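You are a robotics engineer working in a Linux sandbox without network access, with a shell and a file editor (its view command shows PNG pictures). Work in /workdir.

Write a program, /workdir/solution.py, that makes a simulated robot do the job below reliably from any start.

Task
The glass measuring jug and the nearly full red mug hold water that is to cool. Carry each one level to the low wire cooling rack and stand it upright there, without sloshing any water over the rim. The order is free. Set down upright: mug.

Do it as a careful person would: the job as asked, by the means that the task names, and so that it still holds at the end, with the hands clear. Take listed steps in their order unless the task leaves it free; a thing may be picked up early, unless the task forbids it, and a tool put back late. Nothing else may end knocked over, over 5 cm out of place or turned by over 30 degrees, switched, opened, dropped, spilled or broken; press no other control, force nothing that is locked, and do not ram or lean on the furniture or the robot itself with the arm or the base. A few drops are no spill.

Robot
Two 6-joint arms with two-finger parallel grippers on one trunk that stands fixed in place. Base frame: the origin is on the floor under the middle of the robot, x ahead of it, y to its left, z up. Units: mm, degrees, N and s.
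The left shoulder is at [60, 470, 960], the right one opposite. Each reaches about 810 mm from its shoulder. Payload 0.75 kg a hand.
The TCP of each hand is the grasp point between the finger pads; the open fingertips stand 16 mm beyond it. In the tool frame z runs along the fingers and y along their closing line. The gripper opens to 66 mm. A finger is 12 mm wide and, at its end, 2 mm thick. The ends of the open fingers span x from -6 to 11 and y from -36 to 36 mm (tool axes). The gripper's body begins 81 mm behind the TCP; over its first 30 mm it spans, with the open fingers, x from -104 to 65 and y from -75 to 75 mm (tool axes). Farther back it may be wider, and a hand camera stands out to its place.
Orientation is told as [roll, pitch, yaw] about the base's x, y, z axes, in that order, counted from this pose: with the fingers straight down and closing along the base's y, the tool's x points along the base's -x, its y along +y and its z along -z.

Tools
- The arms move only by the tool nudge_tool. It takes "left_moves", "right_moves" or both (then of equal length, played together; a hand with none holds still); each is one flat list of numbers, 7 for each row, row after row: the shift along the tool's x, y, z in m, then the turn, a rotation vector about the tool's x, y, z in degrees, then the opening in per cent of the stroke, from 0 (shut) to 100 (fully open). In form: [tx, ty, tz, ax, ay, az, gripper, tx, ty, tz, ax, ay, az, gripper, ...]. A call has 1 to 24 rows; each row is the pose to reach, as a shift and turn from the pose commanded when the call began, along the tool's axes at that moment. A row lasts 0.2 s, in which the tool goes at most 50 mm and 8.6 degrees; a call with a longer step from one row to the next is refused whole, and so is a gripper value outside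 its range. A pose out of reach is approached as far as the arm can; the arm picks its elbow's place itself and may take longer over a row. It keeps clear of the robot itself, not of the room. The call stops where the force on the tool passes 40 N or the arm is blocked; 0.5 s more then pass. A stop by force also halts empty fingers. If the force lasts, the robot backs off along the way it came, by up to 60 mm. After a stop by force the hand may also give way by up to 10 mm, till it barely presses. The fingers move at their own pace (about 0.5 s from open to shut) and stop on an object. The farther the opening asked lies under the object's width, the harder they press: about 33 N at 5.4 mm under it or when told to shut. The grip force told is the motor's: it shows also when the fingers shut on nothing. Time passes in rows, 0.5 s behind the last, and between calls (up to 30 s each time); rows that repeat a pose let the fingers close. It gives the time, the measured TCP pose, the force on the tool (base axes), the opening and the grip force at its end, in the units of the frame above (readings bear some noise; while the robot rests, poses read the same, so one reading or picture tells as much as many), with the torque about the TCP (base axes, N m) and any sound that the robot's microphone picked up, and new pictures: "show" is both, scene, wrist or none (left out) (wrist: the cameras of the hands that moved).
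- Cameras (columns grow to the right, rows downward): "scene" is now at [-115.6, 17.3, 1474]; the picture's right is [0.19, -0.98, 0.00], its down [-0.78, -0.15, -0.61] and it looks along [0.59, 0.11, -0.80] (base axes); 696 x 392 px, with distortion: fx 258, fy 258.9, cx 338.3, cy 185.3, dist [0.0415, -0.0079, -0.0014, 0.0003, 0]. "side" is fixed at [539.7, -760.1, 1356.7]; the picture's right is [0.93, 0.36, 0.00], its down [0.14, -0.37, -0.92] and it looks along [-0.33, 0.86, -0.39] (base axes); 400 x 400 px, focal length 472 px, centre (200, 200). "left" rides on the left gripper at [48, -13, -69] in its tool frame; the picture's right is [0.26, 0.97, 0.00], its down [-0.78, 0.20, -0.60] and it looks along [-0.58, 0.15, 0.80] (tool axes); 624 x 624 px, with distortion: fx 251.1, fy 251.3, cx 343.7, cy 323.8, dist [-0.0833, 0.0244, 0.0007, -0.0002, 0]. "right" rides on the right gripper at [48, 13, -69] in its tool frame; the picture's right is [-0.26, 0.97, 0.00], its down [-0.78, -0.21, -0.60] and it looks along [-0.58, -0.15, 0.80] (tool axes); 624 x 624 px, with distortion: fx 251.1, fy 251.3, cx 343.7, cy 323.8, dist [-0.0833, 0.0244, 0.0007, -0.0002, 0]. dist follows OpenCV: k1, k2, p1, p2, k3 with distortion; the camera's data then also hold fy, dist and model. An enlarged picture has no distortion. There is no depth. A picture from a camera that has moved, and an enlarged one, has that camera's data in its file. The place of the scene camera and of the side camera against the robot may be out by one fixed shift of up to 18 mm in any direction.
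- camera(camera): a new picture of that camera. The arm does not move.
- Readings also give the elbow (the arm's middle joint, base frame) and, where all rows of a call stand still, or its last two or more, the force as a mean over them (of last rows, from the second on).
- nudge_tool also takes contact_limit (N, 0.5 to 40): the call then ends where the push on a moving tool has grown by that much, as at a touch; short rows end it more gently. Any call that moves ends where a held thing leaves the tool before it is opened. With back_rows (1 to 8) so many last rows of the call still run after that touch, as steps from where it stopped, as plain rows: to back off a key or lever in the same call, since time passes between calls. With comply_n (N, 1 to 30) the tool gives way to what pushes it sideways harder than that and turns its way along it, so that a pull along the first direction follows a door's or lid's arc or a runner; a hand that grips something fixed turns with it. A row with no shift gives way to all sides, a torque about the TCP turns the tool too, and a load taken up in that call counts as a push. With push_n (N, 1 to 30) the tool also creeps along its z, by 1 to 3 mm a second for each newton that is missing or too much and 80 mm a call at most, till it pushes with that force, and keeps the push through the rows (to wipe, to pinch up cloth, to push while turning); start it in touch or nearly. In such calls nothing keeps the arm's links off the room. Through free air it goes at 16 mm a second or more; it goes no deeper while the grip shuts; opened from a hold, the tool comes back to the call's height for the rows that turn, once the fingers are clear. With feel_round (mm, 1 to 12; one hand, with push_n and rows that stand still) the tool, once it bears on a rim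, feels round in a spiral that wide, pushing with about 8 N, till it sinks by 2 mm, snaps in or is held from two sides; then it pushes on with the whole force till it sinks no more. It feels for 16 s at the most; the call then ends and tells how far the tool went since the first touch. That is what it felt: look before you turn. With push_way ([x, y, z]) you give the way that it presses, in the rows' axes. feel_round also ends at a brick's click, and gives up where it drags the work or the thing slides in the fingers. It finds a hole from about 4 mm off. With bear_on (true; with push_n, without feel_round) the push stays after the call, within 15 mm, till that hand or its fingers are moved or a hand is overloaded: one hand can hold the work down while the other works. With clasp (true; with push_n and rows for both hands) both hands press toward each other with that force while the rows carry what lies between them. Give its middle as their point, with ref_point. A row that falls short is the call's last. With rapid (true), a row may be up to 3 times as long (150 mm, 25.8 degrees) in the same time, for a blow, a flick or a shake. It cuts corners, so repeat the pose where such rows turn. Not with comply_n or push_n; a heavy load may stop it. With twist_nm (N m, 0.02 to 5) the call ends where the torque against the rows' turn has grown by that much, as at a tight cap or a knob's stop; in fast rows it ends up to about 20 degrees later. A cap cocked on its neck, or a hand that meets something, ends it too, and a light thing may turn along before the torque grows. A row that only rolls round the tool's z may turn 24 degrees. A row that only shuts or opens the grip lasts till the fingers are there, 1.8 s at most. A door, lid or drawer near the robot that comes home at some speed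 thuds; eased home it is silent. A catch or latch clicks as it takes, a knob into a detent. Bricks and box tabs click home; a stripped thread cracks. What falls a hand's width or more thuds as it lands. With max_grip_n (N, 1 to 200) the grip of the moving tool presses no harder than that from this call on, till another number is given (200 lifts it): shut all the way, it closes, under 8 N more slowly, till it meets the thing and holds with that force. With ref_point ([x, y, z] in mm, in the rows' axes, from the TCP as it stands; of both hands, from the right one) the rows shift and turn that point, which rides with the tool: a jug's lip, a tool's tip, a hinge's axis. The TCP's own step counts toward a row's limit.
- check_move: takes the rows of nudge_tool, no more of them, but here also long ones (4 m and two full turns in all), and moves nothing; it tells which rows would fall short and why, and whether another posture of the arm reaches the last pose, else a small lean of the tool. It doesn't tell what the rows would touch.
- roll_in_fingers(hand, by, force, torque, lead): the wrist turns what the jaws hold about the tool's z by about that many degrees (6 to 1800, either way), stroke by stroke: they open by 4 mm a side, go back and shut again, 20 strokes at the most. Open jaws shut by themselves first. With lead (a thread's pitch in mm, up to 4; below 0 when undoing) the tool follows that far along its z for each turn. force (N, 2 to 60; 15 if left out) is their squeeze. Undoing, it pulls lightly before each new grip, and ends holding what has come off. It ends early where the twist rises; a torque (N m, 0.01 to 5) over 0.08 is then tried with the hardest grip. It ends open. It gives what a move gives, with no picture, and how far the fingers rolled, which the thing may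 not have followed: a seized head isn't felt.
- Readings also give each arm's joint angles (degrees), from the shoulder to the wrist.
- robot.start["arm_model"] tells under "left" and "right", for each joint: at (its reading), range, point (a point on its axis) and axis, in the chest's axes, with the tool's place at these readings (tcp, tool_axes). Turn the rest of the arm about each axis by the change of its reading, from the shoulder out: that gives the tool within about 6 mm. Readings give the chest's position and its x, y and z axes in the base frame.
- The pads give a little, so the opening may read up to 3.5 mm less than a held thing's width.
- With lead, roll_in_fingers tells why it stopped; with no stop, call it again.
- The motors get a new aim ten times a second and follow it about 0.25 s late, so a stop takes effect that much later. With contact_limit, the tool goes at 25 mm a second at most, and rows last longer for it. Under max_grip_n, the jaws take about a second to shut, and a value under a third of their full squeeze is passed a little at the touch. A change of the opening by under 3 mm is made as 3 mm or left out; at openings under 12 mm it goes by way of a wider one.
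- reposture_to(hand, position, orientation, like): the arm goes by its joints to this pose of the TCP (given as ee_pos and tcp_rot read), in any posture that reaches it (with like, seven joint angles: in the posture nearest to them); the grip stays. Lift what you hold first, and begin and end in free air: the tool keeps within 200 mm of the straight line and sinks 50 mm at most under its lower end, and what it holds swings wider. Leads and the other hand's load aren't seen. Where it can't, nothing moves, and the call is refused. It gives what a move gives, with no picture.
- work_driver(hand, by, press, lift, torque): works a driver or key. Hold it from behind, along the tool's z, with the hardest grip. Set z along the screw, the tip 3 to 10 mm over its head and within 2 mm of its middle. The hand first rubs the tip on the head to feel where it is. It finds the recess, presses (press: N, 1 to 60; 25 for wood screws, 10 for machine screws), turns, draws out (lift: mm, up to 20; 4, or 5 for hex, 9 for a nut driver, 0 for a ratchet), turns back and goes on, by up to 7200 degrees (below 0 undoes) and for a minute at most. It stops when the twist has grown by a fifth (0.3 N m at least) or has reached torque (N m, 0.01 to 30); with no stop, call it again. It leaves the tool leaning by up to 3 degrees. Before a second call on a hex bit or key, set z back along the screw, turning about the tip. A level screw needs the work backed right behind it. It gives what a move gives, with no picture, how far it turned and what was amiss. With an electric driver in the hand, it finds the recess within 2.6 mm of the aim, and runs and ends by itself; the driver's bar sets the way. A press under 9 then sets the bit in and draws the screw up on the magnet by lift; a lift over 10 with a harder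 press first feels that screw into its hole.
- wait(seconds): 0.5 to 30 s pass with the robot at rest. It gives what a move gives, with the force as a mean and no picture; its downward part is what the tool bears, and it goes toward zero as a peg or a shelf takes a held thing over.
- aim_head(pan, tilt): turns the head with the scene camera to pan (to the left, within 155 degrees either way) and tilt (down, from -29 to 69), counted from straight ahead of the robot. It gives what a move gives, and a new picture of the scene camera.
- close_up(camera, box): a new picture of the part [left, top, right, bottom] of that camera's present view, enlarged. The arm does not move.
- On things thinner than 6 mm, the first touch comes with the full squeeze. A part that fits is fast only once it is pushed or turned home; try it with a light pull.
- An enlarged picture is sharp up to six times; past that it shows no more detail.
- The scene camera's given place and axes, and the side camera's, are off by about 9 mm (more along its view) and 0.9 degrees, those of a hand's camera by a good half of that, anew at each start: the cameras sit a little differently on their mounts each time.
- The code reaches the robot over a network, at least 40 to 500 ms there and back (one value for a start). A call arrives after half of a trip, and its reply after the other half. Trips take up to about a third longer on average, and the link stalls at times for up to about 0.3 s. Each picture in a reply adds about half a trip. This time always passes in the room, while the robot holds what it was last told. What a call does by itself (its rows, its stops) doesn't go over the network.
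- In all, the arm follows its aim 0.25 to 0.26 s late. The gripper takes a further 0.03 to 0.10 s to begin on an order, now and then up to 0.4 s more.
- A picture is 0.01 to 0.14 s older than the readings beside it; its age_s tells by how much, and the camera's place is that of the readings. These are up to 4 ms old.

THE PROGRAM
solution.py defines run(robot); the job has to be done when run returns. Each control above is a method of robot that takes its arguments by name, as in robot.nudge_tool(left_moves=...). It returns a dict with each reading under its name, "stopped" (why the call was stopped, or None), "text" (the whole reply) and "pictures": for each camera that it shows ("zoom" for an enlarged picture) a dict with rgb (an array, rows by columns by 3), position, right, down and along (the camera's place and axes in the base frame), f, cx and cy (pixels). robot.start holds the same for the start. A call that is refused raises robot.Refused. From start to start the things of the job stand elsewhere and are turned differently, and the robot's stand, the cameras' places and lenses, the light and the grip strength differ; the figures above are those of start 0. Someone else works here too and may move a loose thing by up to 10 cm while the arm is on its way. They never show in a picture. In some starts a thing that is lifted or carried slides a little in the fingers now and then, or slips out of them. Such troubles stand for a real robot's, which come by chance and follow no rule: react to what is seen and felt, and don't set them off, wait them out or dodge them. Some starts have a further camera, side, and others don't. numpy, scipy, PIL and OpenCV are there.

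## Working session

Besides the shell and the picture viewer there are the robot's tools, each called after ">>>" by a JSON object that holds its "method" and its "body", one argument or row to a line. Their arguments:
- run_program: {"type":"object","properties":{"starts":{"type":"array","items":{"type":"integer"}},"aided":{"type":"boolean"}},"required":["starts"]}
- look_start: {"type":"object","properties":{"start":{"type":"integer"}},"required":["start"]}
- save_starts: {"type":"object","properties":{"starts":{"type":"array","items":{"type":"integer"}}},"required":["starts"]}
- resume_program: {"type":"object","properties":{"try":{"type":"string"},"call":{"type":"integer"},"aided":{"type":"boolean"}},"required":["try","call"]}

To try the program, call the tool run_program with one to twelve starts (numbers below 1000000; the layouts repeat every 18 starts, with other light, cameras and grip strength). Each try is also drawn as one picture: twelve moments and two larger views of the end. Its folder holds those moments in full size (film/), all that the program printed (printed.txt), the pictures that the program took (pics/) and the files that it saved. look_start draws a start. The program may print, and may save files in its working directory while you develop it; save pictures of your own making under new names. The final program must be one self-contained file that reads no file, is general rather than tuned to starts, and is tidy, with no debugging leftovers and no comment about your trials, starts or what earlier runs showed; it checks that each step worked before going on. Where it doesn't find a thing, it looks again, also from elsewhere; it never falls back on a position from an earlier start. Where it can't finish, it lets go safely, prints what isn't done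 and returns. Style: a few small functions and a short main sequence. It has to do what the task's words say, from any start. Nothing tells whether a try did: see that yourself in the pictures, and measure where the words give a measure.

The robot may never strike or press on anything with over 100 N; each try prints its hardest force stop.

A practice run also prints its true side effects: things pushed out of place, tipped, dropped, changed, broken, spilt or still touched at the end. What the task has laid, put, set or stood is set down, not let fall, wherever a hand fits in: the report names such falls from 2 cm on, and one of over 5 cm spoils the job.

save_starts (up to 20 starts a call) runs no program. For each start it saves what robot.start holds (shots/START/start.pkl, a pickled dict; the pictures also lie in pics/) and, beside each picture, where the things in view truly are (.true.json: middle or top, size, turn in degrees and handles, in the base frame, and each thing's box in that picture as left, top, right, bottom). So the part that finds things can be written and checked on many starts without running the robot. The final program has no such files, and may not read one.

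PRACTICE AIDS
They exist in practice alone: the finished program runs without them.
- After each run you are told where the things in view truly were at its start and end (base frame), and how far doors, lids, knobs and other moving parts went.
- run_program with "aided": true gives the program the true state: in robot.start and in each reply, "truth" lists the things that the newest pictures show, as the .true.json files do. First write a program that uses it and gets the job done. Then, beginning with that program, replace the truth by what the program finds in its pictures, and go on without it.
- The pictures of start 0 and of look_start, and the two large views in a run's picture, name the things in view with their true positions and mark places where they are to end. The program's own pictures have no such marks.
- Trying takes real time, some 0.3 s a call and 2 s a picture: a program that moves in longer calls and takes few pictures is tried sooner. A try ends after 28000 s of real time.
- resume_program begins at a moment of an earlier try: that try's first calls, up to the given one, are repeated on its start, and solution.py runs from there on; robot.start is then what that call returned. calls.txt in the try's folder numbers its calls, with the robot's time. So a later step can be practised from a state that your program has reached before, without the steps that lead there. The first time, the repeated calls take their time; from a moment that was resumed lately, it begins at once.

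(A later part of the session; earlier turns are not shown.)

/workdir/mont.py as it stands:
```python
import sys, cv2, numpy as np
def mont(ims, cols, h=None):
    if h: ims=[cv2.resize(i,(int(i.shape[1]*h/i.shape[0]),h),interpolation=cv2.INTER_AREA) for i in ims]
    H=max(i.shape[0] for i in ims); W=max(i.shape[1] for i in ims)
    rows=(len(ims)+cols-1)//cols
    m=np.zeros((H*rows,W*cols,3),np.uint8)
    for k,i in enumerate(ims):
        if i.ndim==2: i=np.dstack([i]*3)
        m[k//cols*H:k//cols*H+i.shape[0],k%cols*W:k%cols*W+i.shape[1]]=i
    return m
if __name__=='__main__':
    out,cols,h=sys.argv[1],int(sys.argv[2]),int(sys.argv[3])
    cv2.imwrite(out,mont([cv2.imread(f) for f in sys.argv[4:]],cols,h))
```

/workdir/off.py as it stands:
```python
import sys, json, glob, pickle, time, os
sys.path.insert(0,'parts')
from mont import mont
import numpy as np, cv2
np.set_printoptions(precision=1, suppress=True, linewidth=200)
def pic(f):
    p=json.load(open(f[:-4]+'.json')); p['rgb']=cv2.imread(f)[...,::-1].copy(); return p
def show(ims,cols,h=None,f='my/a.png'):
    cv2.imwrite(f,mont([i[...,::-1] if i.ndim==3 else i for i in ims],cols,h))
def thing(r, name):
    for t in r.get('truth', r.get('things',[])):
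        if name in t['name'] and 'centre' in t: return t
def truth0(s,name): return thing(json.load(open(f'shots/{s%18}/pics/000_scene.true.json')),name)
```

View /workdir/my/a.png

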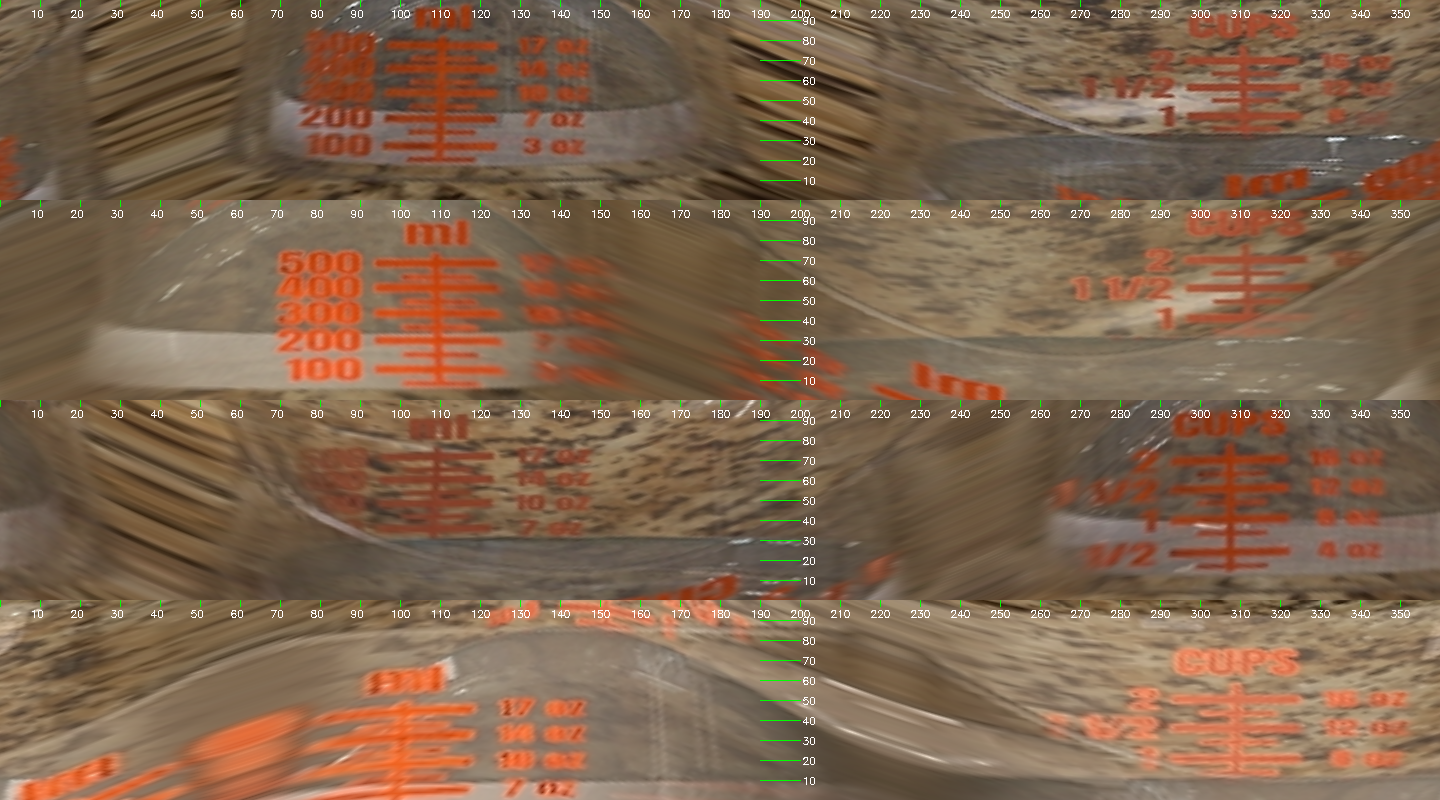

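```bash
cd /workdir; cat > parts/core.py <<'EOF'
"""Carry the glass measuring jug and the red mug level to the cooling rack and stand them on it.

Each vessel is pinched by its wall, from above and clear of the water. Units are mm and degrees.
A pose is [x, y, z, yaw, roll, lean]; a vessel's "foot" is the middle of its underside.
"""
from typing import NamedTuple

import cv2
import numpy as np
from scipy.spatial.transform import Rotation

COUNTER = 910.0
AREA_X, AREA_Y = (200, 760), (-750, 840)    # the part of the counter that is searched
RACK_HEIGHT = 18.0
RACK_HALF = np.array([200.0, 130.0])
RACK_SAFE = np.array([110.0, 50.0])         # half size of the part well inside the rack's feet
WIRE_PITCH = 13.3
CLEARANCE = 12.0                            # under a carried vessel
WRIST_TO_TCP = 200.0
EASY_STRETCH = 550.0                        # shoulder to wrist, with the elbow still well bent
UP = np.array([0.0, 0.0, 1.0])
FINGERS_DOWN = np.diag([-1.0, 1.0, -1.0])
# A fingertip's outline as the hand camera sees it, in tool axes, y counted from its pad.
FINGER_OUTLINE = np.array([[-12.3, 2.6, -20], [-1, 0, 16], [8.8, 0, 16], [8.8, 1.8, 16], [14.6, 11.3, -10]])


class Trouble(Exception):
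    """A step did not work out."""


# ---------------------------------------------------------------- geometry

def turn(yaw):
    return Rotation.from_euler("z", yaw, degrees=True).as_matrix()


def way(yaw):
    angle = np.radians(yaw)
    return np.stack([np.cos(angle), np.sin(angle), 0 * angle], -1)


def bearing(vector):
    return np.degrees(np.arctan2(vector[1], vector[0]))


def wrap(angle):
    return (angle + 180) % 360 - 180


def axes(pose):
    return Rotation.from_euler("ZXY", pose[3:], degrees=True).as_matrix() @ FINGERS_DOWN


def raised(pose, by):
    return pose + [0, 0, by, 0, 0, 0]


def wall_patch(radius, slope, first, last, low, high):
    """Points on a round wall between two angles and two heights."""
    angle, height = np.mgrid[first:last:1.0, low:high:1.0].reshape(2, -1, 1)
    return way(angle[:, 0]) * (radius + slope * height) + UP * height


# ---------------------------------------------------------------- the things

class Vessel(NamedTuple):
    name: str
    height: float
    foot_radius: float
    circle_radius: float    # the circle that shows best from above: the mug's rim, the jug's water line
    circle_height: float
    channel: int            # the colour that is weaker against red outside that circle
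    wall_radius: float      # where the fingers pinch
    wall_slant: float       # the wall's taper plus what the pads give under the load
    depth: float            # of the fingertips under the rim


JUG = Vessel("jug", 111, 47, 47.8, 35.3, 2, 57.5, 11, 38)
MUG = Vessel("mug", 95, 39, 37.5, 94.0, 1, 37.0, 3, 17)


def painted_points(vessel):
    """The jug's orange scales or the mug's red glaze, with the handle on the x axis."""
    if vessel is JUG:
        lines = [(73, 147, h) for h in (23, 37, 50, 62, 74)] + [(283, 347, h) for h in (25, 42, 57, 71)]
        lines += [(102, 117, 87), (296, 322, 88)]
        return np.concatenate([wall_patch(46.6, 0.138, a, b, h - 4, h + 4) for a, b, h in lines])
    radius, angle, y = np.mgrid[26:35:1.0, -1.7:1.7:0.03, -6:7:1.0].reshape(3, -1)
    handle = np.c_[43 + radius * np.cos(angle), y, 53 + radius * np.sin(angle)]
    return np.concatenate([wall_patch(38.5, 0, 0, 360, 4, 95), handle])


class Spot(NamedTuple):
    """Where a thing stands and how it is turned."""
    foot: np.ndarray
    yaw: float


def outside_rack(rack, point):
    """The distance of a point from the rack's edge, negative over the rack."""
    beyond = np.abs((point - rack.foot) @ turn(rack.yaw))[:2] - RACK_HALF
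    return np.linalg.norm(np.maximum(beyond, 0)) + min(beyond.max(), 0)


def stands_on_rack(vessel, spots):
    rack, spot = spots.get("rack"), spots.get(vessel.name)
    return bool(rack and spot) and outside_rack(rack, spot.foot) < -vessel.foot_radius - 8


# ---------------------------------------------------------------- pictures

def sample(image, pixels):
    flat = np.float32(pixels).reshape(-1, pixels.shape[-2], 2)
    return cv2.remap(image, flat, None, cv2.INTER_LINEAR).reshape(pixels.shape[:-1] + image.shape[2:])


def blur(image, sigma):
    return cv2.GaussianBlur(np.float32(image), (0, 0), sigma)


class View:
    """A picture with the camera that took it."""

    def __init__(self, pic):
        self.rgb = pic["rgb"]
        self.place = np.array(pic["position"], float)
        self.axes = np.column_stack([pic["right"], pic["down"], pic["along"]])
        self.lens = np.array([[pic["f"], 0, pic["cx"]], [0, pic.get("fy", pic["f"]), pic["cy"]], [0, 0, 1.0]])
        self.dist = np.array(pic.get("dist", np.zeros(5)), float)

    def project(self, points):
        seen = (points - self.place) @ self.axes
        x, y = np.moveaxis(seen[..., :2] / np.maximum(seen[..., 2:], 1), -1, 0)
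        k1, k2, p1, p2, k3 = self.dist
        r2 = np.minimum(x * x + y * y, 3)
        gain = 1 + r2 * (k1 + r2 * (k2 + r2 * k3)) + 2 * (p1 * y + p2 * x)
        return np.stack([x * gain + p2 * r2, y * gain + p1 * r2], -1) @ self.lens[:2, :2] + self.lens[:2, 2]

    def on_level(self, pixels, z):
        flat = cv2.undistortPoints(np.float64(pixels).reshape(-1, 1, 2), self.lens, self.dist)[:, 0]
        rays = np.c_[flat, np.ones(len(flat))] @ self.axes.T
        return self.place + rays * (z - self.place[2]) / rays[:, 2:]

    def light(self, channel):
        return np.log(np.float32(self.rgb[..., channel]) + 8)

    def redness(self, channel):
        return self.light(0) - self.light(channel)


# ---------------------------------------------------------------- finding things from afar

def survey(robot, camera, whole, span=AREA_Y, pieces=3):
    """Close-ups of the counter, joined and flattened into one view of 1 mm a pixel."""
    x, y = np.mgrid[AREA_X[1]:AREA_X[0]:-1.0, span[1]:span[0]:-1.0]
    top, strips = COUNTER + RACK_HEIGHT, []
    for ground in np.array_split(np.dstack([x, y, np.full_like(x, top)]), pieces, axis=1):
        pixels = np.clip(whole.project(ground[::10, ::10]).reshape(-1, 2), 0, whole.rgb.shape[1::-1])
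        close = whole
        if np.ptp(pixels, axis=0).min() > 30:
            box = [int(edge) for edge in (*pixels.min(0), *pixels.max(0))]
            close = View(robot.close_up(camera=camera, box=box)["pictures"]["zoom"])
        strips.append(sample(close.rgb, close.project(ground)))
    return View({"rgb": np.hstack(strips), "position": whole.place, "right": [0, -1, 0], "down": [-1, 0, 0],
                 "along": -UP, "f": whole.place[2] - top, "cx": span[1] - whole.place[1],
                 "cy": AREA_X[1] - whole.place[0]})


def find_rack(flat):
    """The rack is the rectangle that is filled by evenly spaced parallel wires."""
    fine = np.clip(flat.light(2) - blur(flat.light(2), 5), -0.4, 0.4)
    size = 2048
    fy, fx = np.meshgrid(np.fft.fftfreq(size), np.fft.rfftfreq(size), indexing="ij")
    band = np.abs(np.hypot(fx, fy) * WIRE_PITCH - 1) < 0.07
    peak = np.abs(np.fft.rfft2(fine, (size, size)))[band].argmax()
    fx, fy = fx[band][peak], fy[band][peak]
    row, column = np.indices(fine.shape)
    phase = 2 * np.pi * (fx * column + fy * row)
    wires = np.hypot(blur(fine * np.cos(phase), 14), blur(fine * np.sin(phase), 14))
    wires = np.clip(2.5 * wires / np.sort(wires, axis=None)[-40000] - 0.5, 0, 1)
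    shape = np.zeros((481, 481), np.float32)
    corners = cv2.boxPoints(((240, 240), tuple(2 * RACK_HALF), bearing((fx, fy))))
    cv2.fillConvexPoly(shape, np.int32(corners.round()), 1)
    filled = cv2.filter2D(wires, -1, shape / shape.sum(), borderType=cv2.BORDER_CONSTANT)
    _, share, _, middle = cv2.minMaxLoc(filled)
    foot = flat.on_level(middle, COUNTER + RACK_HEIGHT)[0] - UP * RACK_HEIGHT
    return Spot(foot, bearing((fy, fx))), share


def paint_mask(flat, vessel):
    """Where the picture has the mug's solid red or the jug's thin orange strokes."""
    red = blur(flat.redness(1), 1)
    solid = cv2.morphologyEx(np.uint8((red > 0.8) & (flat.redness(2) < 1.5 * red)), cv2.MORPH_OPEN, np.ones((25, 25)))
    near_mug = cv2.dilate(solid, np.ones((121, 121)))
    if vessel is MUG:
        return np.clip(5 * (red - 0.5), 0, 1) * near_mug
    strokes = cv2.morphologyEx(blur(np.float32(flat.rgb) @ [1, -1.6, 0.6], 1), cv2.MORPH_TOPHAT, np.ones((25, 25)))
    return np.clip(5 * (strokes / blur(flat.rgb[..., 0] + 8.0, 10) - 0.2), 0, 1) * (1 - near_mug)


def paint_picture(flat, vessel, spot, corner):
    """How the vessel's paint would look, in a square that begins at the given pixel."""
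    picture = np.zeros((260, 260), np.float32)
    column, row = np.int32(flat.project(spot.foot + painted_points(vessel) @ turn(spot.yaw).T) - corner).T
    picture[row.clip(0, 259), column.clip(0, 259)] = 1
    picture = cv2.dilate(picture, np.ones((2, 2)))
    if vessel is MUG:
        mouth = flat.project(spot.foot + circle_of(vessel)) - corner
        cv2.fillConvexPoly(picture, np.int32(mouth.round()), 0)
    return blur(picture, 2)


def find_vessel(flat, vessel, rack):
    """Match the upright vessel's paint, in every turn, where the most of it is seen."""
    paint = np.pad(blur(paint_mask(flat, vessel), 2), 180)
    column, row = cv2.minMaxLoc(blur(paint, 30)[180:-180, 180:-180])[3]
    window = paint[row:row + 360, column:column + 360]
    middle = flat.on_level((column, row), COUNTER + 50)[0]
    floor = COUNTER + (RACK_HEIGHT if rack and outside_rack(rack, middle) < 0 else 0)
    foot = flat.on_level((column, row), floor + 50)[0] - UP * 50
    matches = []
    for yaw in range(0, 360, 6):
        expected = paint_picture(flat, vessel, Spot(foot, yaw), (column - 130, row - 130))
        _, likeness, _, shift = cv2.minMaxLoc(cv2.matchTemplate(window, expected, cv2.TM_CCOEFF_NORMED))
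        matches.append((likeness, yaw, shift))
    likeness, yaw, shift = max(matches)
    return Spot(flat.on_level(np.add((column, row), shift) - 50, floor + 50)[0] - UP * 50, yaw), likeness


def viewpoints(robot, arms):
    """The head's view of the counter, then other views for what that does not show."""
    for pan in (2, 22, -18):
        yield "scene", View(robot.aim_head(pan=pan, tilt=46)["pictures"]["scene"])
    for arm in arms:
        arm.move(np.array([260, 0.55 * arm.shoulder[1], 1230, 0, 0, 0]))
        yield arm.side, arm.look()
        arm.park()


def find_things(robot, arms):
    """The spots of the rack and the vessels by name; what is not found from any view is left out."""
    spots = {}
    for camera, whole in viewpoints(robot, arms):
        flat = survey(robot, camera, whole)
        rack, share = find_rack(flat)
        if share > 0.6:
            spots.setdefault("rack", rack)
        for vessel, enough in ((JUG, 0.5), (MUG, 0.85)):
            spot, likeness = find_vessel(flat, vessel, spots.get("rack"))
            if likeness > enough:
                spots.setdefault(vessel.name, spot)
        if len(spots) == 3:
            break
    return spots


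# ---------------------------------------------------------------- measuring with the hand camera

def best_on_grid(score, middle, half, step):
    ticks = [np.arange(-h, h + 1e-6, step) for h, _ in np.broadcast(half, middle)]
    grid = middle + np.stack(np.meshgrid(*ticks), -1).reshape(-1, len(middle))
    scores = np.concatenate([score(grid[i:i + 1000]) for i in range(0, len(grid), 1000)])
    return grid[scores.argmax()], scores.max()


def fit_outline(view, image, outlines, shift, reach):
    """Shift outlines in space till the image rises across them; gives the shift and the contrast (0 to 1)."""
    for half, step, width in ((reach, 2, 2.5), (3, 0.6, 1.5), (0.8, 0.2, 1)):
        smooth = blur(image, 0.7 * width)

        def contrast(shifts):
            line = view.project(outlines + shifts[:, None, None])
            across = np.gradient(line, axis=-2)[..., ::-1] * [-1, 1]
            across *= width / (np.linalg.norm(across, axis=-1, keepdims=True) + 1e-9)
            return np.tanh(sample(smooth, line + across) - sample(smooth, line - across)).mean((1, 2))

        shift, score = best_on_grid(contrast, shift, half, step)
    return shift, score


def circle_of(vessel):
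    return way(np.arange(0, 360, 4.0)) * vessel.circle_radius + UP * vessel.circle_height


def find_foot(view, vessel, near, reach):
    """The vessel's foot from its circle in a view from above, or None if it is not within reach of that place."""
    foot, contrast = fit_outline(view, 6 * view.redness(vessel.channel), circle_of(vessel)[None], near, reach)
    return foot if contrast > 0.27 else None


def find_up(first, second):
    """The true vertical in the second view, from how the counter's grain shifts between two views."""
    sift = cv2.SIFT_create(contrastThreshold=0.02)
    (marks_a, looks_a), (marks_b, looks_b) = (sift.detectAndCompute(v.rgb, None) for v in (first, second))
    pairs = [m for m, rival in cv2.BFMatcher().knnMatch(looks_a, looks_b, k=2) if m.distance < 0.8 * rival.distance]
    a = first.on_level([marks_a[m.queryIdx].pt for m in pairs], COUNTER)
    b = second.on_level([marks_b[m.trainIdx].pt for m in pairs], COUNTER)
    grain = (np.linalg.norm(a - b, axis=1) < 25) & (np.linalg.norm((b - second.place)[:, :2], axis=1) < 300)
    if grain.sum() < 60:
        raise Trouble("the hand camera sees too little of the counter")
    a, b = a[grain] - first.place, b[grain] - second.place
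    plane, _ = cv2.findHomography(b[:, :2] / b[:, 2:], a[:, :2] / a[:, 2:], cv2.RANSAC, 0.002)
    return max((n.ravel() for n in cv2.decomposeHomographyMat(plane, np.eye(3))[3]), key=lambda n: n[2])


# ---------------------------------------------------------------- the arms

class Arm:
    """One arm with its hand camera. Moves are counted from the readings, which takes out the joints' sag."""

    def __init__(self, robot, side):
        self.robot, self.side, self.reply = robot, side, robot.start
        self.shoulder = np.add(robot.start["chest position"], robot.start["arm_model"][side]["point"][1])
        self.skew = np.eye(3)       # the true tool axes against those that are read
        self.mount = np.zeros(3)    # the camera's true place against the one that is told
        self.aim, self.opening = np.zeros(6), 100
        self.aim = self.pose()

    def read(self, what):
        return np.array(self.reply[f"{self.side}_{what}"])

    def pose(self, true=True):
        tool = Rotation.from_euler("xyz", self.read("tcp_rot"), degrees=True).as_matrix() @ FINGERS_DOWN
        tool = tool @ self.skew if true else tool
        angles = Rotation.from_matrix(tool @ FINGERS_DOWN).as_euler("ZXY", degrees=True)
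        return np.r_[self.read("ee_pos"), self.aim[3:] + wrap(angles - self.aim[3:])]

    def stretch(self, pose):
        return np.linalg.norm(pose[:3] - WRIST_TO_TCP * axes(pose) @ self.skew[2] - self.shoulder)

    def holds(self):
        return self.opening == 0 and self.read("finger_gap") > 1.5

    def play(self, aims, openings):
        for i in range(0, len(aims), 24):
            to_tool = axes(self.aim).T
            rows = [[*to_tool @ (aim - self.aim)[:3] / 1000,
                     *Rotation.from_matrix(to_tool @ axes(aim)).as_rotvec(degrees=True), opening]
                    for aim, opening in zip(aims[i:i + 24], openings[i:i + 24])]
            self.reply = self.robot.nudge_tool(**{f"{self.side}_moves": np.ravel(rows).tolist()})
            self.aim, self.opening = aims[i + len(rows) - 1], rows[-1][-1]
            if self.reply["stopped"] or "out of reach" in self.reply["text"]:
                self.aim = self.pose(true=False)
                raise Trouble(self.reply["stopped"] or f"the {self.side} hand fell short")

    def move(self, goal, speed=120):
        """Go straight to a pose, easing in and out."""
        change = goal - self.pose()
        seconds = max(np.linalg.norm(change[:3]), 4.5 * np.linalg.norm(change[3:])) / speed
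        ease = (1 - np.cos(np.linspace(0, np.pi, int(seconds / 0.2) + 3)[1:])) / 2
        self.play(self.aim + np.outer(ease, change), [self.opening] * len(ease))

    def settle(self, goal, within, speed=25):
        for _ in range(5):
            if np.abs(goal - self.pose()).max() > within:
                self.move(goal, speed)

    def fingers(self, *openings):
        self.play([self.aim] * len(openings), openings)

    def park(self):
        """Go up, then aside, out of the head's view of the counter."""
        if self.pose()[2] < COUNTER + 180:
            rising = self.pose()
            rising[:3] -= 30 * way(bearing(rising[:3] - self.shoulder))
            self.move(raised(rising, COUNTER + 200 - rising[2]))
        self.opening = 100
        self.settle(np.array([300, 1.15 * self.shoulder[1], COUNTER + 290, 0, 0, 0]), 25, 120)

    def look(self):
        self.mount = self.mount
        view = View(self.robot.camera(camera=self.side)["pictures"][self.side])
        pose, told = self.pose(), axes(self.pose(true=False))
        view.place = pose[:3] + axes(pose) @ (told.T @ (view.place - pose[:3]) + self.mount)
        view.axes = axes(pose) @ told.T @ view.axes
        return view

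    def calibrate(self, views):
        """Find the camera's true place from the fingertips in these views, and the true tilt from the last two."""
        pose, tool = self.pose(), axes(self.pose())
        edge = np.concatenate([np.linspace(a, b, n, endpoint=False) for a, b, n in
                               zip(FINGER_OUTLINE, FINGER_OUTLINE[1:], (24, 8, 2, 24))])
        edge[:, 1] += self.read("finger_gap") / 2
        tips = pose[:3] + np.array([edge * [1, -1, 1], edge[::-1]]) @ tool.T
        brightness = 3 * np.mean([view.light(0) for view in views], axis=0)
        shift, contrast = fit_outline(views[-1], brightness, tips, np.zeros(3), 22)
        tilt = Rotation.align_vectors([UP], [find_up(*views[-2:])])[0]
        if contrast < 0.4 or tilt.magnitude() > np.radians(15):
            raise Trouble(f"the {self.side} hand camera could not be calibrated")
        self.mount = self.mount - tool.T @ shift
        self.skew = self.skew @ tool.T @ tilt.as_matrix() @ tool


# ---------------------------------------------------------------- planning

class Grip(NamedTuple):
    vessel: Vessel
    side: int       # 1 if the vessel lies toward the tool's +y, else -1
    lean: float

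    def pose(self, foot, yaw):
        """The hand's pose when it pinches the wall of the vessel standing at that foot."""
        height = self.vessel.height - self.vessel.depth + 16 * np.cos(np.radians(self.lean - 4))
        tcp = foot + turn(yaw) @ [3, -self.side * self.vessel.wall_radius, height]
        return np.r_[tcp, yaw, self.side * self.vessel.wall_slant, self.lean]

    def yaws(self, arm, foot):
        """The hand's yaws that take the wall on the shoulder's side, with the camera over the vessel."""
        return bearing(foot - arm.shoulder) - self.side * np.arange(80, 161, 5)

    def easiest_yaw(self, arm, foot):
        return min(self.yaws(arm, foot), key=lambda yaw: arm.stretch(self.pose(foot, yaw)))


def choose_goal(arm, rack, other):
    """The safe place on the rack nearest to the shoulder that leaves room for the other vessel's handle."""
    def cost(foot):
        crowding = max(0, 200 - np.linalg.norm((foot - other.foot)[:2])) if other else 0
        return np.linalg.norm(foot - arm.shoulder) + 10 * crowding

    steps = np.linspace(-1, 1, 11)
    return min((rack.foot + turn(rack.yaw) @ [*RACK_SAFE * (a, b), RACK_HEIGHT] for a in steps for b in steps), key=cost)


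def choose_grip(arm, vessel, spot, goal):
    """A grip and its yaw: away from handle and spout, and leaning no more than the reach demands."""
    options = []
    for grip in (Grip(vessel, side, lean) for side in (1, -1) for lean in range(8, 41, 4)):
        last_yaw = grip.easiest_yaw(arm, goal)
        last_stretch = arm.stretch(raised(grip.pose(goal, last_yaw), 30))
        for yaw in grip.yaws(arm, spot.foot):
            stretch = max(last_stretch, arm.stretch(raised(grip.pose(spot.foot, yaw), 40)))
            toward_handle = abs(wrap(2 * (yaw - spot.yaw))) / 2
            cost = 5 * max(0, stretch - EASY_STRETCH) + 2 * max(0, toward_handle - 20) + grip.lean
            options.append((cost + 0.05 * abs(yaw - last_yaw), yaw, grip))
    _, yaw, grip = min(options)
    return grip, yaw


# ---------------------------------------------------------------- the steps

def sight(arm, view, vessel, near, reach):
    foot = find_foot(view, vessel, near, reach)
    if foot is None:
        raise Trouble(f"the {vessel.name} is not where it was seen")
    return foot


def hover(arm, grip, foot, yaw):
    """Look down on the vessel from two heights, which also calibrates the hand; gives the vessel's foot."""
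    views = [arm.look()]
    for back, height in ((40, 135), (15, 55)):
        arm.move(np.r_[foot + turn(yaw) @ [back, -10 * grip.side, grip.vessel.height + height], yaw, 0, 25])
        views.append(arm.look())
        foot = sight(arm, views[-1], grip.vessel, foot, (70, 70, 16) if len(views) == 2 else 24)
    arm.calibrate(views)
    return sight(arm, arm.look(), grip.vessel, foot, 36)


def pinch(arm, grip, foot, yaw):
    """Come down astride the wall by sight and close gently; gives the vessel's foot."""
    for height in (grip.vessel.depth + 20, grip.vessel.depth - 6):
        arm.settle(raised(grip.pose(foot, yaw), height), 6, 50)
        foot = sight(arm, arm.look(), grip.vessel, foot, 12)
    arm.settle(grip.pose(foot, yaw), 1.2)
    if np.abs(arm.pose() - grip.pose(foot, yaw)).max() > 5:
        raise Trouble(f"the fingers did not get astride the {grip.vessel.name}'s wall")
    arm.fingers(45, 40, 35, 30, 25, 20, 15, 10, 0, 0)
    if not 2 < arm.read("finger_gap") < 9:
        raise Trouble(f"the fingers did not close on the {grip.vessel.name}'s wall")
    held = find_foot(arm.look(), grip.vessel, foot, 8)
    return foot if held is None else held


def track_rack(robot, head, rack):
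    """The rack's spot, renewed if it is seen to have been moved."""
    middle = round(rack.foot[1])
    seen, share = find_rack(survey(robot, "scene", head, (middle - 340, middle + 340), 1))
    return seen if share > 0.6 and np.linalg.norm(seen.foot - rack.foot) > 20 else rack


def carry(arm, head, grip, foot, yaw, rack, other):
    """Lift the vessel and bring it level over the rack in short, smooth legs, watching it and the rack."""
    vessel = grip.vessel
    counter = foot[2] - (RACK_HEIGHT if outside_rack(rack, foot) < 0 else 0)
    seat = arm.pose() - grip.pose(foot, yaw)
    slid = 0.0
    for _ in range(30):
        goal = choose_goal(arm, rack, other)
        left = np.linalg.norm((goal - foot)[:2])
        if left < 1:
            return
        share = 1 / np.ceil(left / 50)
        ahead = foot + share * (goal - foot)
        near_rack = min(outside_rack(rack, foot), outside_rack(rack, ahead)) < vessel.foot_radius + 30
        foot[2] = ahead[2] = counter + near_rack * RACK_HEIGHT + CLEARANCE + slid
        if arm.pose()[2] < (grip.pose(foot, yaw) + seat)[2] - 4:
            arm.settle(grip.pose(foot, yaw) + seat, 3, 20)
        foot, yaw = ahead, yaw + share * (grip.easiest_yaw(arm, goal) - yaw)
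        arm.move(grip.pose(foot, yaw) + seat, 35)
        if not arm.holds():
            raise Trouble(f"the {vessel.name} left the fingers")
        expected = foot + (arm.pose() - grip.pose(foot, yaw) - seat)[:3]
        held = find_foot(arm.look(), vessel, expected - UP * slid, 12)
        slid = slid if held is None else max(0.0, expected[2] - held[2])
        rack = track_rack(arm.robot, head, rack)
    raise Trouble(f"the {vessel.name} did not get to the rack")


def set_down(arm):
    """Lower in small steps till the vessel bears on what is under it and the hand no longer follows."""
    pose = arm.pose()
    heights = [pose[2]] * 3
    for _ in range(30):
        arm.move(raised(pose, heights[-1] - 3 - pose[2]), 10)
        heights.append(arm.pose()[2])
        stalled = heights[-3] - heights[-1] < 1.5
        if stalled and (heights[0] - heights[-1] > 4 or heights[-1] - arm.aim[2] > 14):
            return


def let_go(arm, vessel):
    """Stand down what the hand holds, open slowly and draw the fingers straight up out of it."""
    if arm.holds():
        set_down(arm)
        arm.fingers(15, 20, 25, 30, 40, 50)
    clear = COUNTER + RACK_HEIGHT + vessel.height + 32
    if arm.pose()[2] < clear:
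        arm.settle(raised(arm.pose(), clear - arm.pose()[2]), 6, 40)


def transfer(robot, arm, vessel, spots):
    spot, rack = spots[vessel.name], spots["rack"]
    other = spots.get((MUG if vessel is JUG else JUG).name)
    head = View(robot.camera(camera="scene")["pictures"]["scene"])
    grip, yaw = choose_grip(arm, vessel, spot, choose_goal(arm, rack, other))
    foot = pinch(arm, grip, hover(arm, grip, spot.foot, yaw), yaw)
    carry(arm, head, grip, foot, yaw, rack, other)


def attempt(robot, step, *args):
    """Run a step; tell what went wrong in it, if anything, and whether it worked."""
    try:
        step(*args)
        return True
    except (Trouble, robot.Refused) as trouble:
        print(f"{step.__name__}: {trouble}")
        return False


def run(robot):
    arms = [Arm(robot, "left"), Arm(robot, "right")]
    for _ in range(6):
        for arm in arms:
            attempt(robot, arm.park)
        spots = find_things(robot, arms)
        waiting = [vessel for vessel in (JUG, MUG) if not stands_on_rack(vessel, spots)]
        vessel = next((vessel for vessel in waiting if vessel.name in spots), None)
        if vessel is None or "rack" not in spots:
            break
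        arm = min(arms, key=lambda arm: np.linalg.norm(spots[vessel.name].foot - arm.shoulder))
        attempt(robot, transfer, robot, arm, vessel, spots)
        attempt(robot, let_go, arm, vessel)
    for vessel in waiting:
        print(f"Not done: the {vessel.name} is not seen standing on the rack.")
EOF
cat > t_survey.py <<'EOF'
from off import *
from core import *
import core
def flat_from(files):
    V=[View(pic(f)) for f in files]
    x, y = np.mgrid[AREA_X[1]:AREA_X[0]:-1.0, AREA_Y[1]:AREA_Y[0]:-1.0]; g=np.dstack([x,y,x*0+928])
    o=np.zeros(x.shape+(3,),np.uint8)
    for v in V:
        a=sample(v.rgb,v.project(g)); m=cv2.erode((a.max(2)>0).astype(np.uint8),np.ones((5,5)))>0; o[m]=a[m]
    w=V[0]
    return View({"rgb": o, "position": w.place, "right": [0, -1, 0], "down": [-1, 0, 0],"along": -UP, "f": w.place[2] - 928, "cx": AREA_Y[1] - w.place[1],"cy": AREA_X[1] - w.place[0]})
if __name__=='__main__':
  ims=[]
  for s,d in [(0,'runs/004_start0')]+[(s,f'runs/005_start{s}') for s in range(1,7)]:
    flat=flat_from(sorted(glob.glob(d+'/pics/*zoom.png'))[:3])
    t0=time.time(); rack,sh=find_rack(flat); t=truth0(s,'rack')
    o=[s,'rack',(rack.foot-t['centre'])[:2],round(wrap(2*(rack.yaw-t['yaw']))/2,1),round(sh,2)]
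    for v,off in ((JUG,20),(MUG,-19)):
        sp,l=find_vessel(flat,v,rack); t=truth0(s,v.name)
        o+=[v.name,(sp.foot-t['centre']-off*way(t['yaw']))[:2],wrap(sp.yaw-t['yaw']),round(l,2)]
    print(*o,round(time.time()-t0,1))
    fine = np.clip(flat.light(2) - blur(flat.light(2), 5), -0.4, 0.4); F=np.abs(np.fft.rfft2(fine,(4096,4096))); fy, fx = np.meshgrid(np.fft.fftfreq(4096), np.fft.rfftfreq(4096), indexing="ij"); f=np.hypot(fx,fy); b=(f>1/17)&(f<1/10); print('  pitch',1/f[b][F[b].argmax()], F[b].max()/np.median(F[b]))
    ims.append(np.uint8(255*np.dstack([paint_mask(flat,MUG),paint_mask(flat,JUG),flat.rgb[...,1]/400])))
  show(ims,2,250)
EOF
python3 t_survey.py
```

```text
0 rack [-12.  -4.] -0.5 0.78 jug [  3.4 -11.7] 0.0 0.68 mug [ -6.6 -10.9] 9.0 0.98 1.6
  pitch 12.4457093794917 11.573006
1 rack [ 192. -260.] -89.9 0.56 jug [-23.5  -4.9] 0.0 0.69 mug [-31.7  24.7] -3.0 0.93 1.3
  pitch 12.05018644042868 14.120833
2 rack [-13.  -5.] -0.6 0.88 jug [-4.6  7.4] 2.0 0.57 mug [-4.7  0.7] -38.0 0.98 1.4
  pitch 12.579339997132195 14.601541
3 rack [-18.   5.] -0.2 0.86 jug [ 0.8 10.7] -3.0 0.63 mug [-4.3 -7.7] 167.0 0.98 1.5
  pitch 12.667462335599605 19.143217
4 rack [-10.  20.] 1.4 0.79 jug [-2.4 11.4] -4.0 0.64 mug [ 6.9 16.4] -3.0 0.97 1.2
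  pitch 12.296752253951487 12.339751
5 rack [-9. 27.] -0.2 0.86 jug [-0.2 11.1] -6.0 0.62 mug [-1.3 23.5] -3.0 0.96 1.2
  pitch 12.257047139114995 18.3155
6 rack [ -39. -205.] -88.3 0.53 jug [ -99.9 -985.7] 57.0 0.56 mug [4.6 0.3] 5.0 0.96 1.5
  pitch 16.931692324831015 11.2397785
```

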